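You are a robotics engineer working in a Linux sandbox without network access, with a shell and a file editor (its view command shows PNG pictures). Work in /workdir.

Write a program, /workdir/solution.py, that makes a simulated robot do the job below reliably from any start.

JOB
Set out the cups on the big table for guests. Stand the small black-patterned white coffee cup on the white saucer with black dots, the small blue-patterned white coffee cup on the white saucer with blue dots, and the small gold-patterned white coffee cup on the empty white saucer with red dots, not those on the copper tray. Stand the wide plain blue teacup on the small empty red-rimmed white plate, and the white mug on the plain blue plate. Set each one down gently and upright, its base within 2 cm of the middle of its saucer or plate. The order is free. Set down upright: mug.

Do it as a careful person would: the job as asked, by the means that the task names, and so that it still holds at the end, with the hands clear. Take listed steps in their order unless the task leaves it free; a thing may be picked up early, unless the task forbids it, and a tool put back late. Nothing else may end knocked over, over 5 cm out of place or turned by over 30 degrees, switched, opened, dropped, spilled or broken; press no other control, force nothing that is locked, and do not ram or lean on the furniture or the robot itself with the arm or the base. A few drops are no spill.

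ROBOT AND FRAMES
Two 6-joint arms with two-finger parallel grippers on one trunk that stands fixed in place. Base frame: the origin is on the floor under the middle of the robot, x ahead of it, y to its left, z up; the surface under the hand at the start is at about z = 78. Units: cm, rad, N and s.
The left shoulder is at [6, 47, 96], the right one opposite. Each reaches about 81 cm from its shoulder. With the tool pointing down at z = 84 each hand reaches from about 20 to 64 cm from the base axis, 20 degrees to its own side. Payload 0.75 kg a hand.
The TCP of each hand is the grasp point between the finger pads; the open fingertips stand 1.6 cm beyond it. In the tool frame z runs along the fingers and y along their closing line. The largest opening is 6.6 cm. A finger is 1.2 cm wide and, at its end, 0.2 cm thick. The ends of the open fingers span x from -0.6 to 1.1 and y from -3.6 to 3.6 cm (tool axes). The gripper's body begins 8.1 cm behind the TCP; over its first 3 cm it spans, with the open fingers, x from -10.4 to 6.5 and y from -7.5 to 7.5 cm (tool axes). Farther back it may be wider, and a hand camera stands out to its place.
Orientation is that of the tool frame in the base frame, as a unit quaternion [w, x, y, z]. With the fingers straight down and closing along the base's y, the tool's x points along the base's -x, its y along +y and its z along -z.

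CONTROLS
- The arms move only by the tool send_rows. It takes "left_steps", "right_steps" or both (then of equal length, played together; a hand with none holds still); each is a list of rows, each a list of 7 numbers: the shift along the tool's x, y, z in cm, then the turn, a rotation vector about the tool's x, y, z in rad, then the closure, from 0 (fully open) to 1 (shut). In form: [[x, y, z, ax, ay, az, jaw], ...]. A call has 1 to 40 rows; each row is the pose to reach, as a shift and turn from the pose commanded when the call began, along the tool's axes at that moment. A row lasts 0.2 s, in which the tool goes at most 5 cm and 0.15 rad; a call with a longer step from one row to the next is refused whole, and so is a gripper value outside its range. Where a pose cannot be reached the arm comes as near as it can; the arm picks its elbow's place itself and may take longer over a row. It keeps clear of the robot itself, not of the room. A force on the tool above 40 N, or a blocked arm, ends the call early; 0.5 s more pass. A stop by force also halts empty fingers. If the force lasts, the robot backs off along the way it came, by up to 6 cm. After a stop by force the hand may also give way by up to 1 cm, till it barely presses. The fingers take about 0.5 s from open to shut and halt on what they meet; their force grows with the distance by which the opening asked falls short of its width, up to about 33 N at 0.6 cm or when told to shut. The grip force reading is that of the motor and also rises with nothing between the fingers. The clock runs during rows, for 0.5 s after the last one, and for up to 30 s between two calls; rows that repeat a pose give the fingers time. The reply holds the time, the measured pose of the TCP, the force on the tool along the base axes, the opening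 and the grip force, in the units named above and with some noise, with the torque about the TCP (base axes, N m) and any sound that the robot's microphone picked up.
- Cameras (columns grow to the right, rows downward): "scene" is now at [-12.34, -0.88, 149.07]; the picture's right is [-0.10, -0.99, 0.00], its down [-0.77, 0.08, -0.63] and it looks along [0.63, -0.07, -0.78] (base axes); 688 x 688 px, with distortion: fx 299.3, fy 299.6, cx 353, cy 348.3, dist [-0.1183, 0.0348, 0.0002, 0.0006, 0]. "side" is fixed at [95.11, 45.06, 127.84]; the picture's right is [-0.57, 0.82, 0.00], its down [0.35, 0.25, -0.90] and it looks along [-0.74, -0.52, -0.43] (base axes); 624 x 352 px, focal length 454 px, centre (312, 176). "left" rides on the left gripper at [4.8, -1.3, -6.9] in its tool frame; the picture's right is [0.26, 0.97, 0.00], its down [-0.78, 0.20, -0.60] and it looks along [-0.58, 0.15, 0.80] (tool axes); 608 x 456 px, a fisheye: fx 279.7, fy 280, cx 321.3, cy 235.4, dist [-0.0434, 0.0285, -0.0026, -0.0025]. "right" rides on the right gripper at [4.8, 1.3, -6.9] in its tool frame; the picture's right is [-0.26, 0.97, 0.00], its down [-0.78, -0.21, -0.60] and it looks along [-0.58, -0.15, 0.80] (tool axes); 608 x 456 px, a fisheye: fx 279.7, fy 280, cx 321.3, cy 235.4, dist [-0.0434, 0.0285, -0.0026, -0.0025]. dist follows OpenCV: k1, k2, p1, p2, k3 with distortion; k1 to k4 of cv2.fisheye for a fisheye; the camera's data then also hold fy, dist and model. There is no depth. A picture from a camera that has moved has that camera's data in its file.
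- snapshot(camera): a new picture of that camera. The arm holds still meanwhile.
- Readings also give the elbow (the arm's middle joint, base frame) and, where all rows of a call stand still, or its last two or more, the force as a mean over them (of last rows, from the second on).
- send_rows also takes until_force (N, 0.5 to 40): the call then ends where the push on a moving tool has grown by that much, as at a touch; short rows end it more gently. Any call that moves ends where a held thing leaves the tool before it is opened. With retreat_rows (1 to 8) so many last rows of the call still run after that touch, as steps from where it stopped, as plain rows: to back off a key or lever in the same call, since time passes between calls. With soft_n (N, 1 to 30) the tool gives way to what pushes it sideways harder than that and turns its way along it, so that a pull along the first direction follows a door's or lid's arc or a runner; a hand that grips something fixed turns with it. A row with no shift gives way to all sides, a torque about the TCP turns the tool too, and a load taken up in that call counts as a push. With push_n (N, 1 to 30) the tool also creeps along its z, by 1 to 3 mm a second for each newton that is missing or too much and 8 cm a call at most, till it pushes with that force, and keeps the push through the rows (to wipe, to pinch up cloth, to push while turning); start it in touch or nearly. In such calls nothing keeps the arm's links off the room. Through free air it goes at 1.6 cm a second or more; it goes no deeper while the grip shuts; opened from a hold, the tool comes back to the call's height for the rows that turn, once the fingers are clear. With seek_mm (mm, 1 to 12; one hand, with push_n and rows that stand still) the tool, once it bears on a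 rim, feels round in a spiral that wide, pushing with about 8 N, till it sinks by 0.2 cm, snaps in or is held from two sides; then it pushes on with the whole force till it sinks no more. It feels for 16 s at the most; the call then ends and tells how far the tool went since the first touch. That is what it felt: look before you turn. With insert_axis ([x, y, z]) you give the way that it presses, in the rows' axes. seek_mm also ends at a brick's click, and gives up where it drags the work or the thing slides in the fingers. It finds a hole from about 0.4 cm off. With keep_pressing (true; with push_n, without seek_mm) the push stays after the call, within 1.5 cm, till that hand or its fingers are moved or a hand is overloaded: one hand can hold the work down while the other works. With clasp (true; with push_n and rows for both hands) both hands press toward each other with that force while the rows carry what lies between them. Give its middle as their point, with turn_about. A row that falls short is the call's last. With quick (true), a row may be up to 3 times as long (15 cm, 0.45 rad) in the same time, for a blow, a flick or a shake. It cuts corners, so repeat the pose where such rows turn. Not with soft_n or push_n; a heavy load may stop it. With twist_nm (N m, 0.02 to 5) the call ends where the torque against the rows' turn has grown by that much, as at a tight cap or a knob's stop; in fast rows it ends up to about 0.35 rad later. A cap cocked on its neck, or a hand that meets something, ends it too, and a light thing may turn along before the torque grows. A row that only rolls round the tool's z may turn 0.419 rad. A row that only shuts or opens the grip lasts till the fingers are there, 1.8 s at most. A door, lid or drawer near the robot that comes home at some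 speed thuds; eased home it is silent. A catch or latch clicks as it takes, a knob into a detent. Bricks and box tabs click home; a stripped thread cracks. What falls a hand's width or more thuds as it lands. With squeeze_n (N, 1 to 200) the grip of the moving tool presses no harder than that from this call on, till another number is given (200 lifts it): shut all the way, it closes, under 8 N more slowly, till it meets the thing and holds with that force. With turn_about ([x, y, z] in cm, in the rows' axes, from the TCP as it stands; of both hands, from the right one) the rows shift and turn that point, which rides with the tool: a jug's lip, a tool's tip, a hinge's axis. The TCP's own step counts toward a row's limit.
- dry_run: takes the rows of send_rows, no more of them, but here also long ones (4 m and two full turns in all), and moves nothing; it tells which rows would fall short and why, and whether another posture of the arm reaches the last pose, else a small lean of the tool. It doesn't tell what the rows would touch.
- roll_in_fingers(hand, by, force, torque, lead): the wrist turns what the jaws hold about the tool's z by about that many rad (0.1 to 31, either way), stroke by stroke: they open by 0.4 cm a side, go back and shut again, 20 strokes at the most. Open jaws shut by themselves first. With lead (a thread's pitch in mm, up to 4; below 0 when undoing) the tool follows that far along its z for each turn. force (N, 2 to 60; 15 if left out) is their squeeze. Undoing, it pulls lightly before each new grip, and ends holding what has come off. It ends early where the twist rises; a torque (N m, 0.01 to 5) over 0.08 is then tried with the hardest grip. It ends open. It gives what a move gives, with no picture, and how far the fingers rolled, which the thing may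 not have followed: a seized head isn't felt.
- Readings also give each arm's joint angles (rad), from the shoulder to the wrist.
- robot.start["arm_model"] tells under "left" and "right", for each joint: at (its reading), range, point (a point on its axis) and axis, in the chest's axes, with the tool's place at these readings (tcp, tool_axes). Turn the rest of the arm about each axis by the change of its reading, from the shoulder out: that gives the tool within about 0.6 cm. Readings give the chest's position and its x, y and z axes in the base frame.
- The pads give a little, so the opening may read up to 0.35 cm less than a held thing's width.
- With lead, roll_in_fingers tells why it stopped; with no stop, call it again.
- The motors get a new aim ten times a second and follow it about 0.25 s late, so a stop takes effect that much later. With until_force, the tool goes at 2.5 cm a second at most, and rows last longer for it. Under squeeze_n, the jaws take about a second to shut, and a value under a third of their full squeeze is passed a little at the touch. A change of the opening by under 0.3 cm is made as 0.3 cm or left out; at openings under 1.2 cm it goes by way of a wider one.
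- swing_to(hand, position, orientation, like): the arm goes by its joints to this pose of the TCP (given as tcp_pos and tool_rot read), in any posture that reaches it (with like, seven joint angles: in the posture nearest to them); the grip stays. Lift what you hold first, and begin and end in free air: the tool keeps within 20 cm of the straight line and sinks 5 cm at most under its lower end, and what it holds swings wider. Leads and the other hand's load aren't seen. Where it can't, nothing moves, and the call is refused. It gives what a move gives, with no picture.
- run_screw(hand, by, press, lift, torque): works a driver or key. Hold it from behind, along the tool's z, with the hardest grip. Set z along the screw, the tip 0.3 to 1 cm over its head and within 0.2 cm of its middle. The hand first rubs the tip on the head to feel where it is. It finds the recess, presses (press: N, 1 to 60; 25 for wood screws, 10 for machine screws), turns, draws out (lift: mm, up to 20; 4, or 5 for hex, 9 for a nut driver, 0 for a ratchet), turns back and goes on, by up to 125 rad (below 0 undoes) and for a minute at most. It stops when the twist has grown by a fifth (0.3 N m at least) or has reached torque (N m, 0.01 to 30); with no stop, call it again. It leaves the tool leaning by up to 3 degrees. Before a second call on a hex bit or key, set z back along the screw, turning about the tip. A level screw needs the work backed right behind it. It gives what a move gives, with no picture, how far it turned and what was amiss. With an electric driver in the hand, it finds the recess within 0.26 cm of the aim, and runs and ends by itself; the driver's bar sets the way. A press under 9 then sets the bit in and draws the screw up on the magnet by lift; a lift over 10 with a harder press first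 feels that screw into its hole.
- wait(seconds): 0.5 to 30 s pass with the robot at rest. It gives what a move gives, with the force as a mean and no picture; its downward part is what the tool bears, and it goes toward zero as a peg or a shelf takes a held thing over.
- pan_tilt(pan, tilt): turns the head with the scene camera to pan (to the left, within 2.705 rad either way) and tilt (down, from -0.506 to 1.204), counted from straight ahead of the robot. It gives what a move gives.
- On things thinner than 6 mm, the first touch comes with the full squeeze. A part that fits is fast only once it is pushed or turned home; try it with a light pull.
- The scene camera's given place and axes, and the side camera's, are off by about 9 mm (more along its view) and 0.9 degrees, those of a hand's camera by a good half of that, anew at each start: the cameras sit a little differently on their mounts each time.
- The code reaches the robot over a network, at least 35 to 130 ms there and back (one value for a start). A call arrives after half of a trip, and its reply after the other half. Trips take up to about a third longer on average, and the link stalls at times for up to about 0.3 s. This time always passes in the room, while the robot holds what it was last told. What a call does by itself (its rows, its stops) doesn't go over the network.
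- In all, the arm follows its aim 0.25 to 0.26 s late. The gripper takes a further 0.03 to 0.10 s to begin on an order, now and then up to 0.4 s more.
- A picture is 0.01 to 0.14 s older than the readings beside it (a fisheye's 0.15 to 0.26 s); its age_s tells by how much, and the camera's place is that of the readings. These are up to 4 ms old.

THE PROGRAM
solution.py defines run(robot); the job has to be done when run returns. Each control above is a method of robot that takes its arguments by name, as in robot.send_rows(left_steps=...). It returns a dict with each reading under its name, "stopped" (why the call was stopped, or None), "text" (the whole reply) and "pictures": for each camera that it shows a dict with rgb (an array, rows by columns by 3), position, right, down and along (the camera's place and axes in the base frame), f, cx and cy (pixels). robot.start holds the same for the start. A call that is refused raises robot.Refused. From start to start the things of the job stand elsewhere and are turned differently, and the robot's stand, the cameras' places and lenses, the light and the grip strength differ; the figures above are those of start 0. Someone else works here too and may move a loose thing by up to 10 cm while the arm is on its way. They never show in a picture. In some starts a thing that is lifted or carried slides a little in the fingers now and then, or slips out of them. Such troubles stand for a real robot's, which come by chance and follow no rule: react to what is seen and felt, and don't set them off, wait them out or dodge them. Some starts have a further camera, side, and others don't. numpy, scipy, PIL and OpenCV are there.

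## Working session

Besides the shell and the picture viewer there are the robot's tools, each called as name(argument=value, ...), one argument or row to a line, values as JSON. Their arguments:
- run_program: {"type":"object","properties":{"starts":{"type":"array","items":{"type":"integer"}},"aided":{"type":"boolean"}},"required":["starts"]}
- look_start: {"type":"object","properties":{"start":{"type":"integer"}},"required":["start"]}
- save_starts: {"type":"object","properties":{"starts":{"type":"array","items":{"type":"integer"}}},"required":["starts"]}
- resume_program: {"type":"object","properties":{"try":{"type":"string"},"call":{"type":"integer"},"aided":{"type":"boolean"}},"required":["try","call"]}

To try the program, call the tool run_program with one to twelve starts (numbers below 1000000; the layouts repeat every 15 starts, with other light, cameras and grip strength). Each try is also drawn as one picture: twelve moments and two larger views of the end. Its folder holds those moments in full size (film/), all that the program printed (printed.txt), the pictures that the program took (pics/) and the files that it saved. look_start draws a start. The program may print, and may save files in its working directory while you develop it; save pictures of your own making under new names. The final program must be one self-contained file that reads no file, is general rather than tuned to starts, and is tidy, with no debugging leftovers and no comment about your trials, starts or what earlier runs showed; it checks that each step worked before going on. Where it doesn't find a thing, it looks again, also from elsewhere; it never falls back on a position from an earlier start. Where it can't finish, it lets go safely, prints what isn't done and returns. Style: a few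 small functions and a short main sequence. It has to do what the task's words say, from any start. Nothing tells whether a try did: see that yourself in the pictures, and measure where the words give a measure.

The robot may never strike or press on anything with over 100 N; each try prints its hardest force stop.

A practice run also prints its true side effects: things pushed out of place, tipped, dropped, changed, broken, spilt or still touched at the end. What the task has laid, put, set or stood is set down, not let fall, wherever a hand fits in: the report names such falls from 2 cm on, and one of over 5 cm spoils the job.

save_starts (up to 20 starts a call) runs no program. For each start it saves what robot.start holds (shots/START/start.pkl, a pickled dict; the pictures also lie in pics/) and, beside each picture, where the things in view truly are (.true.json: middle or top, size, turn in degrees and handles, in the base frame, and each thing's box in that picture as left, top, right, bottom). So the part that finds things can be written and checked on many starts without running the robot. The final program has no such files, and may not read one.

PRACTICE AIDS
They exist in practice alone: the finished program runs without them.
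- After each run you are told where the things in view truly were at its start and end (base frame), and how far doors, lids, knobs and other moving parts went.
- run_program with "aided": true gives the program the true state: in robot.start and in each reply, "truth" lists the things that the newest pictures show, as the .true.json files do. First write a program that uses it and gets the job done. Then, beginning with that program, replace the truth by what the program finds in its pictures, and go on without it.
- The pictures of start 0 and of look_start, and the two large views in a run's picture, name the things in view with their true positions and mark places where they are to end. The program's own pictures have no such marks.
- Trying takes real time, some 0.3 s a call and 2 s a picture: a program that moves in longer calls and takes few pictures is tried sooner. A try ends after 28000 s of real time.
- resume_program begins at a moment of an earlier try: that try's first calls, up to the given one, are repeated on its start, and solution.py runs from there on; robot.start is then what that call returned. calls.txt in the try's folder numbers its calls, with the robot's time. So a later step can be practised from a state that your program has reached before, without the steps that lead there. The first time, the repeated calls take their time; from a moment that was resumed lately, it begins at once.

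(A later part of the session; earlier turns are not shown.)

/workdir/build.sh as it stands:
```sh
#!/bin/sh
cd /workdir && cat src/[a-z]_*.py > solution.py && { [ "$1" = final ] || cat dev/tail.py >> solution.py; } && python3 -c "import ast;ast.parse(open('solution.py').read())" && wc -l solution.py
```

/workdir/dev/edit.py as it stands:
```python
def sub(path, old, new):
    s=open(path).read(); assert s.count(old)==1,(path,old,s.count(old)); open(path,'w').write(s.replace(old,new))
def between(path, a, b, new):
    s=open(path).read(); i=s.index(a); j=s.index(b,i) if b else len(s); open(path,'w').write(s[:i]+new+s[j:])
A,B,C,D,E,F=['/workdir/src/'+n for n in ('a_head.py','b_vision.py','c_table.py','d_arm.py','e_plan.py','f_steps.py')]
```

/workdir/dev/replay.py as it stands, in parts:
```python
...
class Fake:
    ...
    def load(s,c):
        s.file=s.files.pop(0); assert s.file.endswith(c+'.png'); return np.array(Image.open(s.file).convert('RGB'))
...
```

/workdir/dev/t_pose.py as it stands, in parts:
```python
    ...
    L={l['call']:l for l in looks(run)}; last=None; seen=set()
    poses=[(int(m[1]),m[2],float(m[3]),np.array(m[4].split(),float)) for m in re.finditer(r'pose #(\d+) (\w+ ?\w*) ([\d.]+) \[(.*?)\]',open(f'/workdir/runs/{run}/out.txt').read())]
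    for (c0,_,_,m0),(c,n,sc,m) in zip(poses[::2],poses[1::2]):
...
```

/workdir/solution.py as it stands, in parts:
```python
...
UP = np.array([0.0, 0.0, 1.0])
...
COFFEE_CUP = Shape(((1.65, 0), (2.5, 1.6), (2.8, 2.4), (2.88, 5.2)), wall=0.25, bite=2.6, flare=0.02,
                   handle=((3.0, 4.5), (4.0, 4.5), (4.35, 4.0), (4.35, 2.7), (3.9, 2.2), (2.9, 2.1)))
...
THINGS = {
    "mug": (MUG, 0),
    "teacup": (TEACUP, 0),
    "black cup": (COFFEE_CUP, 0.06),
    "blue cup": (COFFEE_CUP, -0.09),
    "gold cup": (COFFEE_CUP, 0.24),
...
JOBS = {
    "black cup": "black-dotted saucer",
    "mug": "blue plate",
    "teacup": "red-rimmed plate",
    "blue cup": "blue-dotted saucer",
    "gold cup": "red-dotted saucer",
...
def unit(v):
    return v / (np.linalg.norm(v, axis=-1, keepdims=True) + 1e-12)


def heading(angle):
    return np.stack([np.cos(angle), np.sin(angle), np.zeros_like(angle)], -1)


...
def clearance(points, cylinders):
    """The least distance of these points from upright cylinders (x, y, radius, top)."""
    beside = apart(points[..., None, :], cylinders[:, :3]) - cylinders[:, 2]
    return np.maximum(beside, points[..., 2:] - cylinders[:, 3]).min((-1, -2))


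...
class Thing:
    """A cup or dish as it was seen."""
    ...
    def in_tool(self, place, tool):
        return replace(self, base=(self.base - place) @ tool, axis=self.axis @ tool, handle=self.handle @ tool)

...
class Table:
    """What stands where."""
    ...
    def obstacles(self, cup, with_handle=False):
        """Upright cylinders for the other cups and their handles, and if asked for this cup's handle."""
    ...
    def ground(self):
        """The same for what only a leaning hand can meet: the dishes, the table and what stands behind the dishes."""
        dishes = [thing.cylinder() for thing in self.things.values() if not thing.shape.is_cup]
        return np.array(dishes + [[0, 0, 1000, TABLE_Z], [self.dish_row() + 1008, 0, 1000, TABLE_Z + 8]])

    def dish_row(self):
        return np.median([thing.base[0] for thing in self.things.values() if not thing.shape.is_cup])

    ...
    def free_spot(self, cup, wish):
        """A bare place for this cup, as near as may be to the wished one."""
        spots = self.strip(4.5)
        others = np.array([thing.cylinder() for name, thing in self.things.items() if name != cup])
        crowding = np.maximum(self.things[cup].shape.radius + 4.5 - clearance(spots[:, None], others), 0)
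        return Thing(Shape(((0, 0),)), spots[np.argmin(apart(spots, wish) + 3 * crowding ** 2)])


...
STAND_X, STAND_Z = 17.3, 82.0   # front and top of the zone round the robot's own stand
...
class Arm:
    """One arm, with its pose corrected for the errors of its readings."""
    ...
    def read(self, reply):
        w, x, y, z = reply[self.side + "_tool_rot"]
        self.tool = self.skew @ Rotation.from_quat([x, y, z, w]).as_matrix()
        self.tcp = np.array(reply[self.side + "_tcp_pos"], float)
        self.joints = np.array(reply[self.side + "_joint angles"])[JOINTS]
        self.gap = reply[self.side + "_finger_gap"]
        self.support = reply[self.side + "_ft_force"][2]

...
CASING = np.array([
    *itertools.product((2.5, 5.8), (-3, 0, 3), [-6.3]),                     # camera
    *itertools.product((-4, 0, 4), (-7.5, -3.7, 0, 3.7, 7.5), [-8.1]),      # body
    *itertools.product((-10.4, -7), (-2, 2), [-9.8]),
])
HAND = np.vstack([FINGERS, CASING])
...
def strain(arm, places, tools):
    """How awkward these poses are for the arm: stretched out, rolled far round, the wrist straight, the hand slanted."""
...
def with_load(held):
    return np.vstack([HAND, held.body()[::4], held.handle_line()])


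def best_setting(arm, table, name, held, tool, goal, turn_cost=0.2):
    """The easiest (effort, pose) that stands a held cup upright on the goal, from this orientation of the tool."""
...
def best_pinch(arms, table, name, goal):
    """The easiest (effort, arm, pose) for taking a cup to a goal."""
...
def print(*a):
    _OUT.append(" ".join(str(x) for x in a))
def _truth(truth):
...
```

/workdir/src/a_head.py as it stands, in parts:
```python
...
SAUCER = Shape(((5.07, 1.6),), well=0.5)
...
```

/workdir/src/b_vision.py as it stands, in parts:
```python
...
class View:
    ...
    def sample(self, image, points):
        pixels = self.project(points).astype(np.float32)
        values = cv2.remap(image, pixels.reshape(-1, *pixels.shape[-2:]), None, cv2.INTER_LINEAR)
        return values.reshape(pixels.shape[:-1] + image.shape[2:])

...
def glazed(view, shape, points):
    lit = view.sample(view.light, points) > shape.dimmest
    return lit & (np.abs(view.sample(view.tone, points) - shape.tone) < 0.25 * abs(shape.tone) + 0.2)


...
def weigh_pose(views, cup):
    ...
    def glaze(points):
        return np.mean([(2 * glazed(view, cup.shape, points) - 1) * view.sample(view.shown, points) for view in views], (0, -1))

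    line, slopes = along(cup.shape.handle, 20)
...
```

run_program(
  starts=[70,71,75,76],
  aided=true,
)

```text
start 70: the program ran to its end; ended at 497 s after 216 calls; force stops 0; side effects: guest cup tipped; picture: runs/021_start70/film.png
truly, at the start (base frame, cm): black patterned coffee cup middle [28.4, -0.6, 80.6], turned 80.0 degrees; black patterned coffee saucer middle [43.0, -0.3, 78.8], turned -90.0 degrees; blue patterned coffee cup middle [26.9, 9.9, 80.6], turned 158.0 degrees; blue patterned coffee saucer middle [43.0, -12.3, 78.8], turned -90.0 degrees; gold patterned coffee cup middle [30.2, -11.0, 80.6], turned -179.0 degrees; tea saucer middle [43.0, 11.7, 78.8], turned -90.0 degrees; teacup middle [26.2, -34.3, 81.1], turned -90.0 degrees; meze plate middle [39.3, -27.6, 79.0], turned -90.0 degrees; mug middle [29.0, 24.1, 82.3], turned -90.0 degrees; blue dessert plate middle [43.0, 27.0, 79.0], turned -90.0 degrees; sugar cube middle [55.0, -19.1, 79.1], turned -91.0 degrees; sugar cube middle [55.0, -21.0, 79.1], turned -92.0 degrees; sugar cube middle [55.0, -22.9, 79.1], turned -90.0 degrees; sugar bowl middle [56.0, -21.2, 79.8], turned -90.0 degrees; sugar cube middle [57.0, -19.1, 79.1], turned -93.0 degrees; sugar cube middle [57.0, -21.0, 79.1], turned -93.0 degrees
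truly, at the end (base frame, cm): black patterned coffee cup middle [35.2, -1.6, 80.2], turned 111.0 degrees; black patterned coffee saucer middle [43.0, -0.3, 78.8], turned -90.0 degrees; blue patterned coffee cup middle [42.7, -10.8, 81.1], turned 102.0 degrees; blue patterned coffee saucer middle [43.0, -12.3, 78.8], turned -90.0 degrees; gold patterned coffee cup middle [42.2, 10.7, 81.1], turned -108.0 degrees; tea saucer middle [43.0, 11.7, 78.8], turned -90.0 degrees; teacup middle [39.4, -28.6, 81.8], turned -87.0 degrees; meze plate middle [39.3, -27.6, 79.0], turned -90.0 degrees; mug middle [43.3, 25.7, 83.0], turned -66.0 degrees; blue dessert plate middle [43.0, 27.0, 79.0], turned -90.0 degrees; cherry stoner plunger middle [56.5, 29.0, 96.2], slid to -0.0 (shut 0.0, open 4.6); walnut middle [53.2, -47.8, 79.9], turned -97.0 degrees; walnut middle [57.0, -45.9, 79.8], turned -179.0 degrees; wooden walnut bowl middle [57.0, -48.7, 80.1], turned -90.0 degrees; brass mortar middle [56.0, 54.0, 82.3], turned -90.0 degrees; walnut middle [57.6, -51.5, 79.9], turned 1.0 degrees
truly, parts that move: cherry stoner plunger slides from 0 (shut) to 46 (open) mm: -0 at the start, -0 to -0 on the way, -0 at the end
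DROP black cup (array([35.2, -1.6, 77.6]), 111.0, 87)
black cup: test drop
black cup: no safe grip was found
black cup: no safe grip was found
black cup: no safe grip was found
black cup: no safe grip was found
black cup: no safe grip was found
Not done: the black cup on the black-dotted saucer.

start 71: the program ran to its end; ended at 931 s after 440 calls; force stops 0; side effects: none; picture: runs/021_start71/film.png
truly, at the start (base frame, cm): black patterned coffee cup middle [24.2, 3.2, 80.6], turned 67.0 degrees; black patterned coffee saucer middle [39.6, 5.0, 78.8], turned -86.0 degrees; blue patterned coffee cup middle [29.0, 14.9, 80.6], turned -90.0 degrees; blue patterned coffee saucer middle [43.0, -7.3, 78.8], turned -90.0 degrees; gold patterned coffee cup middle [26.7, -8.3, 80.6], turned 89.0 degrees; tea saucer middle [43.0, 16.7, 78.8], turned -90.0 degrees; teacup middle [23.0, -21.8, 81.1], turned -90.0 degrees; meze plate middle [41.0, -21.0, 79.0], turned -90.0 degrees; mug middle [23.6, 25.8, 82.3], turned -90.0 degrees; blue dessert plate middle [43.0, 32.0, 79.0], turned -90.0 degrees; cherry stoner plunger middle [56.5, 34.0, 96.2], slid to -0.0 (shut 0.0, open 4.6); cherry middle [54.8, 20.1, 79.7], turned -36.0 degrees; cherry middle [56.9, 22.1, 79.7], turned 52.0 degrees; cherry middle [57.1, 17.9, 79.7], turned 27.0 degrees; cherry dish middle [57.0, 20.0, 79.0], turned -90.0 degrees; cherry middle [58.7, 20.0, 79.7], turned -13.0 degrees
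truly, at the end (base frame, cm): black patterned coffee cup middle [40.7, 4.6, 81.1], turned -31.0 degrees; black patterned coffee saucer middle [39.7, 5.0, 78.8], turned -86.0 degrees; blue patterned coffee cup middle [43.0, -7.5, 81.1], turned -72.0 degrees; blue patterned coffee saucer middle [43.0, -7.3, 78.8], turned -90.0 degrees; gold patterned coffee cup middle [44.2, 17.2, 81.1], turned 0.0 degrees; tea saucer middle [43.0, 16.7, 78.8], turned -90.0 degrees; teacup middle [40.2, -21.7, 81.8], turned -134.0 degrees; meze plate middle [41.0, -21.0, 79.0], turned -90.0 degrees; mug middle [42.8, 30.4, 83.0], turned -94.0 degrees; blue dessert plate middle [42.9, 32.1, 79.0], turned -89.0 degrees; cherry stoner plunger middle [56.5, 34.0, 96.2], slid to -0.0 (shut 0.0, open 4.6); walnut middle [53.2, -42.8, 79.9], turned -97.0 degrees; walnut middle [57.0, -40.9, 79.8], turned -179.0 degrees; wooden walnut bowl middle [57.0, -43.7, 80.1], turned -90.0 degrees; walnut middle [57.6, -46.5, 79.9], turned 1.0 degrees; cherry stoner middle [58.0, 34.0, 84.5], turned -90.0 degrees
truly, parts that move: cherry stoner plunger slides from 0 (shut) to 46 (open) mm: -0 at the start, -0 to -0 on the way, -0 at the end
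DROP black cup (array([32. ,  2.7, 77.7]), 107.0, 71)
black cup: test drop
mug: it is no longer where it was
DROP mug (array([41.94, 34.39, 78.75]), -95.0, 0)
mug: test drop
DROP teacup (array([ 25.62, -15.49,  78.  ]), -129.0, 0)
teacup: test drop
teacup: the cup or its dish can't be seen
gold cup: it is no longer where it was
gold cup: it is no longer where it was
DROP gold cup (array([31.4, -1.5, 77.8]), 82.0, 39)
gold cup: test drop

start 75: the program ran to its end; ended at 828 s after 392 calls; force stops 0; side effects: none; picture: runs/021_start75/film.png
truly, at the start (base frame, cm): black patterned coffee cup middle [30.2, -1.2, 80.6], turned 18.0 degrees; black patterned coffee saucer middle [43.0, -0.3, 78.8], turned -90.0 degrees; blue patterned coffee cup middle [30.4, 10.2, 80.6], turned -127.0 degrees; blue patterned coffee saucer middle [43.0, -12.3, 78.8], turned -90.0 degrees; gold patterned coffee cup middle [28.7, -12.7, 80.6], turned -41.0 degrees; tea saucer middle [43.0, 11.7, 78.8], turned -90.0 degrees; teacup middle [25.3, -26.7, 81.1], turned -90.0 degrees; meze plate middle [41.0, -26.0, 79.0], turned -90.0 degrees; mug middle [27.6, 23.4, 82.3], turned -90.0 degrees; blue dessert plate middle [43.0, 27.0, 79.0], turned -90.0 degrees; cherry stoner plunger middle [56.5, 29.0, 96.2], slid to -0.0 (shut 0.0, open 4.6); cherry middle [54.8, 15.1, 79.7], turned -36.0 degrees; cherry middle [56.9, 17.1, 79.7], turned 52.0 degrees; cherry middle [57.1, 12.9, 79.7], turned 27.0 degrees; cherry dish middle [57.0, 15.0, 79.0], turned -90.0 degrees; cherry stoner middle [58.0, 29.0, 84.5], turned -90.0 degrees
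truly, at the end (base frame, cm): black patterned coffee cup middle [44.1, -0.1, 81.1], turned -13.0 degrees; black patterned coffee saucer middle [43.0, -0.3, 78.8], turned -90.0 degrees; blue patterned coffee cup middle [43.5, -12.6, 81.1], turned -60.0 degrees; blue patterned coffee saucer middle [43.0, -12.3, 78.8], turned -90.0 degrees; gold patterned coffee cup middle [43.9, 11.4, 81.1], turned -33.0 degrees; tea saucer middle [43.0, 11.7, 78.8], turned -90.0 degrees; teacup middle [41.7, -27.0, 81.8], turned -57.0 degrees; meze plate middle [41.0, -26.0, 79.0], turned -90.0 degrees; mug middle [43.6, 25.4, 83.0], turned -70.0 degrees; blue dessert plate middle [43.0, 27.0, 79.0], turned -90.0 degrees; cherry stoner plunger middle [56.5, 29.0, 96.2], slid to -0.0 (shut 0.0, open 4.6); walnut middle [53.2, -47.8, 79.9], turned -97.0 degrees; brass mortar middle [56.0, 54.0, 82.3], turned -90.0 degrees; walnut middle [57.0, -45.9, 79.8], turned -179.0 degrees; wooden walnut bowl middle [57.0, -48.7, 80.1], turned -90.0 degrees; walnut middle [57.6, -51.5, 79.9], turned 1.0 degrees
truly, parts that move: cherry stoner plunger slides from 0 (shut) to 46 (open) mm: -0 at the start, -0 to -0 on the way, -0 at the end
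DROP black cup (array([33.9, -1.5, 78.9]), 12.0, 87)
black cup: test drop
DROP mug (array([31.01, 30.1 , 78.05]), -94.0, 0)
mug: test drop
DROP teacup (array([ 26.81, -24.8 ,  78.  ]), -58.0, 0)
teacup: test drop
teacup: the cup or its dish can't be seen
DROP blue cup (array([32.4,  7.8, 77.7]), -107.0, 71)
blue cup: test drop
DROP gold cup (array([35.2, -6.3, 77.6]), -36.0, 87)
gold cup: test drop

start 76: the program ran to its end; ended at 855 s after 385 calls; force stops 0; side effects: coffee cup tipped; picture: runs/021_start76/film.png
truly, at the start (base frame, cm): black patterned coffee cup middle [28.2, -4.1, 80.6], turned -160.0 degrees; black patterned coffee saucer middle [42.5, -5.3, 78.8], turned 87.0 degrees; blue patterned coffee cup middle [32.8, 5.6, 80.6], turned -106.0 degrees; blue patterned coffee saucer middle [48.0, -17.3, 78.8], turned -90.0 degrees; gold patterned coffee cup middle [30.0, -22.3, 80.6], turned 106.0 degrees; tea saucer middle [48.0, 6.7, 78.8], turned -90.0 degrees; teacup middle [30.8, -38.6, 81.1], turned -90.0 degrees; meze plate middle [46.0, -31.0, 79.0], turned -90.0 degrees; mug middle [32.5, 19.7, 82.3], turned -90.0 degrees; blue dessert plate middle [48.0, 22.0, 79.0], turned -90.0 degrees; cherry stoner plunger middle [61.5, 24.0, 96.2], slid to -0.0 (shut 0.0, open 4.6); cherry middle [59.8, 10.1, 79.7], turned -36.0 degrees; sugar cube middle [60.0, -26.0, 79.1], turned -92.0 degrees; sugar cube middle [60.0, -24.1, 79.1], turned -91.0 degrees; sugar cube middle [60.0, -27.9, 79.1], turned -90.0 degrees; sugar bowl middle [61.0, -26.2, 79.8], turned -90.0 degrees
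truly, at the end (base frame, cm): black patterned coffee cup middle [41.5, -5.0, 81.1], turned 150.0 degrees; black patterned coffee saucer middle [42.6, -5.3, 78.8], turned 86.0 degrees; blue patterned coffee cup middle [38.3, 3.3, 80.2], turned -116.0 degrees; blue patterned coffee saucer middle [48.0, -17.3, 78.8], turned -90.0 degrees; gold patterned coffee cup middle [48.0, 8.1, 81.1], turned 65.0 degrees; tea saucer middle [48.0, 6.7, 78.8], turned -90.0 degrees; teacup middle [45.9, -32.1, 81.8], turned -87.0 degrees; meze plate middle [46.0, -31.0, 79.0], turned -90.0 degrees; mug middle [48.7, 20.1, 83.0], turned -66.0 degrees; blue dessert plate middle [48.0, 22.0, 79.0], turned -90.0 degrees; walnut middle [58.2, -52.8, 79.9], turned -97.0 degrees; cherry stoner plunger middle [61.5, 24.0, 96.2], slid to -0.0 (shut 0.0, open 4.6); brass mortar middle [61.0, 49.0, 82.3], turned -90.0 degrees
truly, parts that move: cherry stoner plunger slides from 0 (shut) to 46 (open) mm: -0 at the start, -0 to -0 on the way, -0 at the end
DROP black cup (array([33.49, -2.3 , 78.  ]), -159.0, 0)
black cup: test drop
DROP mug (array([34.9 , 18.1 , 78.05]), -90.0, 0)
mug: test drop
DROP teacup (array([ 30.15, -32.  ,  78.  ]), -88.0, 0)
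teacup: test drop
teacup: the cup or its dish can't be seen
DROP blue cup (array([38.3,  3.3, 77.6]), -116.0, 87)
blue cup: test drop
blue cup: no safe grip was found
blue cup: no safe grip was found
blue cup: no safe grip was found
blue cup: no safe grip was found
blue cup: no safe grip was found
Not done: the blue cup on the blue-dotted saucer.
```

```bash
cd /workdir; for s in 70 76 71 75; do echo "== $s"; grep -E "pose|DROP|can't|no safe|pinch cost" runs/021_start$s/out.txt | cut -c1-160 | uniq | grep -A4 -E "DROP (teacup|black cup \(array\(\[35.2|blue cup \(array\(\[38.3)"; done; cat dev/t_right.py
```

```text
== 70
DROP black cup (array([35.2, -1.6, 77.6]), 111.0, 87)
   pose #40 black cup 0.70 [35.43 -2.34 80.3 ] axis 21 handle 110 111.0 err [-0.05  0.04 -0.1 ] tilt 86/87
   pose #46 black cup 0.70 [35.52 -2.44 80.38] axis 21 handle 110 111.0 err [ 0.04 -0.06 -0.02] tilt 86/87
   pinch cost 51.7 left yaw -180 lean 50
   pinch cost 50.5 left yaw -180 lean 50
== 76
DROP teacup (array([ 30.15, -32.  ,  78.  ]), -88.0, 0)
   pose #159 teacup 0.26 [ 30.07 -32.12  81.37] axis -14 handle -90 -88.0 err [-0.08 -0.12  0.27] tilt 2/0
   pose #165 teacup 0.26 [ 30.2  -32.13  81.29] axis -17 handle -90 -88.0 err [ 0.04 -0.13  0.19] tilt 2/0
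teacup: the cup or its dish can't be seen
   pose #176 teacup 0.26 [ 30.07 -32.13  81.41] axis -20 handle -90 -88.0 err [-0.08 -0.12  0.31] tilt 2/0
--
DROP blue cup (array([38.3,  3.3, 77.6]), -116.0, 87)
   pose #232 blue cup 0.69 [38.4   4.42 80.56] axis -28 handle -117 -116.0 err [-0.28  0.39  0.17] tilt 87/87
   pose #238 blue cup 0.66 [38.53  4.42 80.38] axis -26 handle -115 -116.0 err [-0.13  0.37  0.02] tilt 85/87
   pinch cost inf None None
   pinch cost 0.1 left yaw -15 lean 1
== 71
DROP teacup (array([ 25.62, -15.49,  78.  ]), -129.0, 0)
   pose #194 teacup -0.04 [ 26.53 -12.83  81.34] axis -125 handle 128 -129.0 err [0.15 3.63 0.65] tilt 50/0
   pose #200 teacup 0.14 [ 25.33 -14.81  81.4 ] axis -158 handle -135 -129.0 err [-0.29  0.68  0.3 ] tilt 1/0
teacup: the cup or its dish can't be seen
   pose #218 teacup 0.14 [ 25.2  -14.45  81.27] axis -80 handle -128 -129.0 err [-0.42  1.03  0.17] tilt 4/0
== 75
DROP teacup (array([ 26.81, -24.8 ,  78.  ]), -58.0, 0)
   pose #178 teacup 0.25 [ 26.96 -25.18  81.08] axis -9 handle -60 -58.0 err [ 0.15 -0.38 -0.02] tilt 2/0
   pose #184 teacup 0.22 [ 27.01 -25.17  81.02] axis -12 handle -60 -58.0 err [ 0.2  -0.38 -0.08] tilt 1/0
teacup: the cup or its dish can't be seen
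   pose #195 teacup 0.26 [ 27.   -25.18  81.07] axis 5 handle -60 -58.0 err [ 0.18 -0.38 -0.03] tilt 1/0
import sys,pickle,json,time
s=open('/workdir/solution.py').read(); exec(s[:s.index('class _Proxy')]); print=_print
rng=np.random.default_rng(int(sys.argv[1])); ok={}
for i in range(45):
    st=pickle.load(open(f'/workdir/shots/{i%15}/start.pkl','rb'))
    class R: start=st
    arms=[Arm(R,'left'),Arm(R,'right')]; t=Table(R,arms)
    T=_truth(json.load(open(f'/workdir/shots/{i%15}/pics/000_scene.true.json'))['things'])
    t.things={n:Thing(THINGS[n][0],np.r_[c[:2],78],handle=heading(np.radians(y))*(n in JOBS)) for n,(c,y,_) in T.items()}
    t.edge=24 if t.dish_row()>46 else 21; k=rng.choice([0,1,3,4]); n=list(JOBS)[k]
    for m in list(JOBS)[:k]: t.things[m].base=t.things[JOBS[m]].floor
    shape=THINGS[n][0]; start=t.things[n].base
    for _ in range(500):
        tilt=np.radians(89 if n=='mug' else rng.choice([66,71,87])); way=rng.uniform(0,2*np.pi); axis=heading(way)*np.sin(tilt)+UP*np.cos(tilt)
        mid=start+rng.uniform(0,.6)*(t.things[JOBS[n]].base-start)+heading(way)*3
        c=Thing(shape,np.zeros(3),axis); c.base=np.r_[(mid-c.middle)[:2],78-c.lowest_z()]
        h=heading(way+rng.choice([-1,1])*np.pi/2)*.9-UP*.4; c.handle=unit(h-axis*(h@axis))
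        if all(apart(c.body(),o.base).min()>o.shape.radius-(0 if o.shape.is_cup else 1) for m,o in t.things.items() if m!=n): break
    t.things[n]=c; t0=time.time()
    try:
        arm,pose,goal=plan(arms,t,n); cost=best_pinch([arm],t,n,goal)[0]; held=c.in_tool(*pose); p=best_setting(arm,t,n,held,pose[1],goal)[1]
        r='%s %.0f tilts %.0f %.0f'%(arm.side[0],cost,np.degrees(np.arccos(-pose[1][2,2])),np.degrees(np.arccos(-p[1][2,2])))
    except Trouble:
        r='FAIL'
        if len(sys.argv)>2:
            HOPELESS=1000; goal=t.free_spot(n,c.base); cost,arm,pose=best_pinch(arms,t,n,goal); HOPELESS=40
            held=c.in_tool(*pose); p=best_setting(arm,t,n,held,pose[1],goal)[1]
            def parts(pl,tl,corners,obs):
                P,C=pl+corners@tl.T,pl+CASING@tl.T
                return 'tilt %.0f strain %s cups %.1f ground %.1f stand %.1f'%(np.degrees(np.arccos(-tl[2,2])),np.maximum(strain(arm,pl,tl),0).round(0).astype(int),clearance(P,obs),clearance(C,t.ground()),np.maximum(P[:,0]-STAND_X,P[:,2]-STAND_Z).min())
            r+=' %.0f %s | '%(cost,arm.side[0])+parts(pose[0]+c.axis*3.8,pose[1],HAND,t.obstacles(n,True))+' | '+parts(*p,with_load(held),t.obstacles(n))
    ok.setdefault((n=='mug',round(np.degrees(tilt))),[]).append('FAIL' not in r)
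    if len(sys.argv)>2 and ('FAIL' in r or sys.argv[2]=='all'): print(n[:4],c.middle[:2].round(),'tilt %.0f way %.0f'%(np.degrees(tilt),np.degrees(way)),r)
print({k:'%d/%d'%(sum(v),len(v)) for k,v in ok.items()})
```

```bash
cd /workdir; ./build.sh >/dev/null; OMP_NUM_THREADS=1 OPENBLAS_NUM_THREADS=1 python3 dev/t_right.py 1 f & OMP_NUM_THREADS=1 OPENBLAS_NUM_THREADS=1 python3 dev/t_right.py 2 f > /tmp/o2; wait; cat /tmp/o2
```

```text
blac [28.  8.] tilt 87 way 123 FAIL 62 l | tilt 40 strain [0 0 0 6 0] cups 0.1 ground 4.9 stand 1.9 | tilt 50 strain [0 0 0 0 1] cups 2.3 ground 1.5 stand 6.4
mug [27. 29.] tilt 89 way 251 FAIL 47 l | tilt 46 strain [0 0 1 0 0] cups -0.2 ground 1.7 stand 4.3 | tilt 50 strain [0 0 1 0 1] cups 9.0 ground 5.7 stand 3.5
mug [28. 19.] tilt 89 way 132 FAIL 95 l | tilt 40 strain [0 0 0 9 0] cups 2.7 ground 4.6 stand 0.6 | tilt 50 strain [0 0 0 0 1] cups 5.3 ground 4.1 stand 9.6
mug [28. 34.] tilt 89 way 172 FAIL 77 l | tilt 43 strain [0 0 0 7 0] cups 2.7 ground 4.5 stand 0.4 | tilt 50 strain [0 0 0 0 1] cups 7.7 ground 4.1 stand 7.0
{(True, 89): '9/12', (False, 66): '8/8', (False, 87): '12/13', (False, 71): '12/12'}
mug [30. 36.] tilt 89 way 170 FAIL 92 l | tilt 42 strain [0 0 0 9 0] cups 4.8 ground 4.6 stand 0.5 | tilt 50 strain [0 0 0 0 1] cups 14.6 ground 4.1 stand 7.8
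mug [34. 37.] tilt 89 way 186 FAIL 46 l | tilt 44 strain [0 0 0 5 0] cups 4.4 ground 2.3 stand 0.4 | tilt 50 strain [0 0 0 0 1] cups 6.6 ground 5.2 stand 12.1
mug [27. 33.] tilt 89 way 188 FAIL 45 l | tilt 44 strain [0 0 0 3 0] cups 2.7 ground 4.5 stand 0.0 | tilt 50 strain [0 0 0 0 1] cups 9.9 ground 4.1 stand 6.9
gold [ 32. -13.] tilt 87 way 286 FAIL 55 r | tilt 37 strain [0 0 3 2 0] cups -0.0 ground 2.6 stand 8.1 | tilt 50 strain [0 0 1 0 1] cups 5.0 ground 4.7 stand 2.9
{(False, 66): '11/11', (False, 71): '12/12', (False, 87): '9/10', (True, 89): '9/12'}
```

```bash
cd /workdir; cat > dev/t_case.py <<'EOF'
import sys,pickle,json,time,re
s=open('/workdir/solution.py').read(); exec(s[:s.index('class _Proxy')]); print=_print
if len(sys.argv)>1: exec(open(sys.argv[1]).read())
for run,call in (('020_start66',347),('020_start74',295),('021_start70',46),('021_start76',238)):
    D=pickle.load(open(f'/workdir/runs/{run}/log.pkl','rb')); txt=open(f'/workdir/runs/{run}/out.txt').read()
    class R: start=D['start']
    arms=[Arm(R,'left'),Arm(R,'right')]; t=Table(R,arms); T={}
    for k,kw,r in D['log'][:call]: T.update(_truth(r.get('truth')))
    t.things={n:Thing(THINGS[n][0],c,handle=heading(np.radians(y))*(n in JOBS)) for n,(c,y,_) in T.items()}
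    t.edge=24 if t.dish_row()>46 else 19
    m=re.search(r'pose #%d (\w+ ?\w*) [\d.]+ \[(.*?)\] axis (\S+) handle (\S+)'%call,txt); n=m[1]; mid=np.array(m[2].split(),float)
    tilt=np.radians(87); axis=heading(np.radians(float(m[3])))*np.sin(tilt)+UP*np.cos(tilt); h=heading(np.radians(float(m[4])))*.9-UP*.4
    c=t.things[n]=Thing(COFFEE_CUP,mid-axis*2.6,axis,unit(h-axis*(h@axis)))
    def parts(arm,pl,tl,corners,obs):
        P,C=pl+corners@tl.T,pl+CASING@tl.T
        return 'tilt %.0f strain %s cups %.1f ground %.1f stand %.1f'%(np.degrees(np.arccos(-tl[2,2])),np.maximum(strain(arm,pl,tl),0).round(0).astype(int),clearance(P,obs),clearance(C,t.ground()),np.maximum(P[:,0]-STAND_X,P[:,2]-STAND_Z).min())
    print(run,n,mid,m[3],'row',t.dish_row())
    HOPELESS=1e4; goal=t.free_spot(n,c.base)
    for a in arms:
        cost,arm,pose=best_pinch([a],t,n,goal); held=c.in_tool(*pose); p=best_setting(arm,t,n,held,pose[1],goal)[1]
        print('   %.0f %s | '%(cost,arm.side[0])+parts(arm,pose[0]+c.axis*3.8,pose[1],HAND,t.obstacles(n,True))+' | '+parts(arm,*pose,HAND,t.obstacles(n,True))+' | '+parts(arm,*p,with_load(held),t.obstacles(n)))
EOF
OMP_NUM_THREADS=1 python3 dev/t_case.py
```

```text
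020_start66 gold cup [ 26.44 -10.92  80.7 ] -153 row 43.0
   124 l | tilt 56 strain [2 4 0 0 2] cups 2.3 ground 2.5 stand -1.5 | tilt 56 strain [2 1 0 0 2] cups 0.6 ground 2.3 stand -1.7 | tilt 50 strain [0 0 0 1 1] cups 7.2 ground 4.7 stand 2.9
   33 r | tilt 40 strain [0 0 0 3 0] cups 2.3 ground 4.8 stand 0.7 | tilt 40 strain [0 0 0 3 0] cups 0.1 ground 4.6 stand 0.6 | tilt 50 strain [1 0 1 0 1] cups 7.2 ground 3.1 stand 1.4
020_start74 blue cup [35.47  3.68 80.56] -45 row 43.0
   676 l | tilt 54 strain [ 6 24  0  0  2] cups -0.7 ground 1.0 stand 18.7 | tilt 54 strain [ 5 18  0  0  2] cups -1.9 ground 0.9 stand 16.0 | tilt 50 strain [0 0 1 0 1] cups 4.9 ground 3.2 stand 10.4
   36 r | tilt 40 strain [0 0 1 0 0] cups -0.2 ground 1.5 stand 15.2 | tilt 40 strain [0 0 1 0 0] cups -0.3 ground 1.3 stand 12.5 | tilt 50 strain [0 0 0 0 1] cups 5.8 ground 4.7 stand 6.4
021_start70 black cup [35.52 -2.44 80.38] 21 row 43.0
   62 l | tilt 63 strain [2 2 5 0 4] cups 3.7 ground 1.0 stand 20.0 | tilt 63 strain [2 0 4 1 4] cups 1.6 ground 0.8 stand 16.5 | tilt 40 strain [1 0 3 0 0] cups 1.4 ground 5.3 stand 1.3
   323 r | tilt 71 strain [ 4 14  6  0  6] cups 2.7 ground -0.0 stand 21.6 | tilt 71 strain [3 8 6 0 6] cups 1.0 ground -0.1 stand 18.1 | tilt 50 strain [2 0 0 0 1] cups 0.8 ground 1.5 stand 9.1
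021_start76 blue cup [38.53  4.42 80.38] -26 row 48.0
   468 l | tilt 68 strain [ 5 19  6  0  5] cups 1.7 ground 0.1 stand 24.1 | tilt 68 strain [ 4 13  6  0  5] cups 0.8 ground -1.1 stand 20.7 | tilt 50 strain [1 0 2 0 1] cups 2.6 ground 3.1 stand 6.0
   109 r | tilt 52 strain [3 5 0 0 1] cups -1.1 ground -1.1 stand 23.8 | tilt 52 strain [2 2 0 0 1] cups -1.3 ground 1.1 stand 20.4 | tilt 50 strain [1 0 0 0 1] cups 5.3 ground 4.7 stand 7.1
```

```bash
cd /workdir; cat > /tmp/e.py <<'EOF'
exec(open('/workdir/dev/edit.py').read())
sub(B,'''        return np.mean([(2 * glazed(view, cup.shape, points) - 1) * view.sample(view.shown, points) for view in views], (0, -1))
''','''        matches = [glazed(view, cup.shape, points) | glazed(view, SAUCER, points) for view in views]    # white inside
        return np.mean([(2 * match - 1) * view.sample(view.shown, points) for view, match in zip(views, matches)], (0, -1))
''')
EOF
python3 /tmp/e.py; ./build.sh
```

```text
1098 solution.py
```

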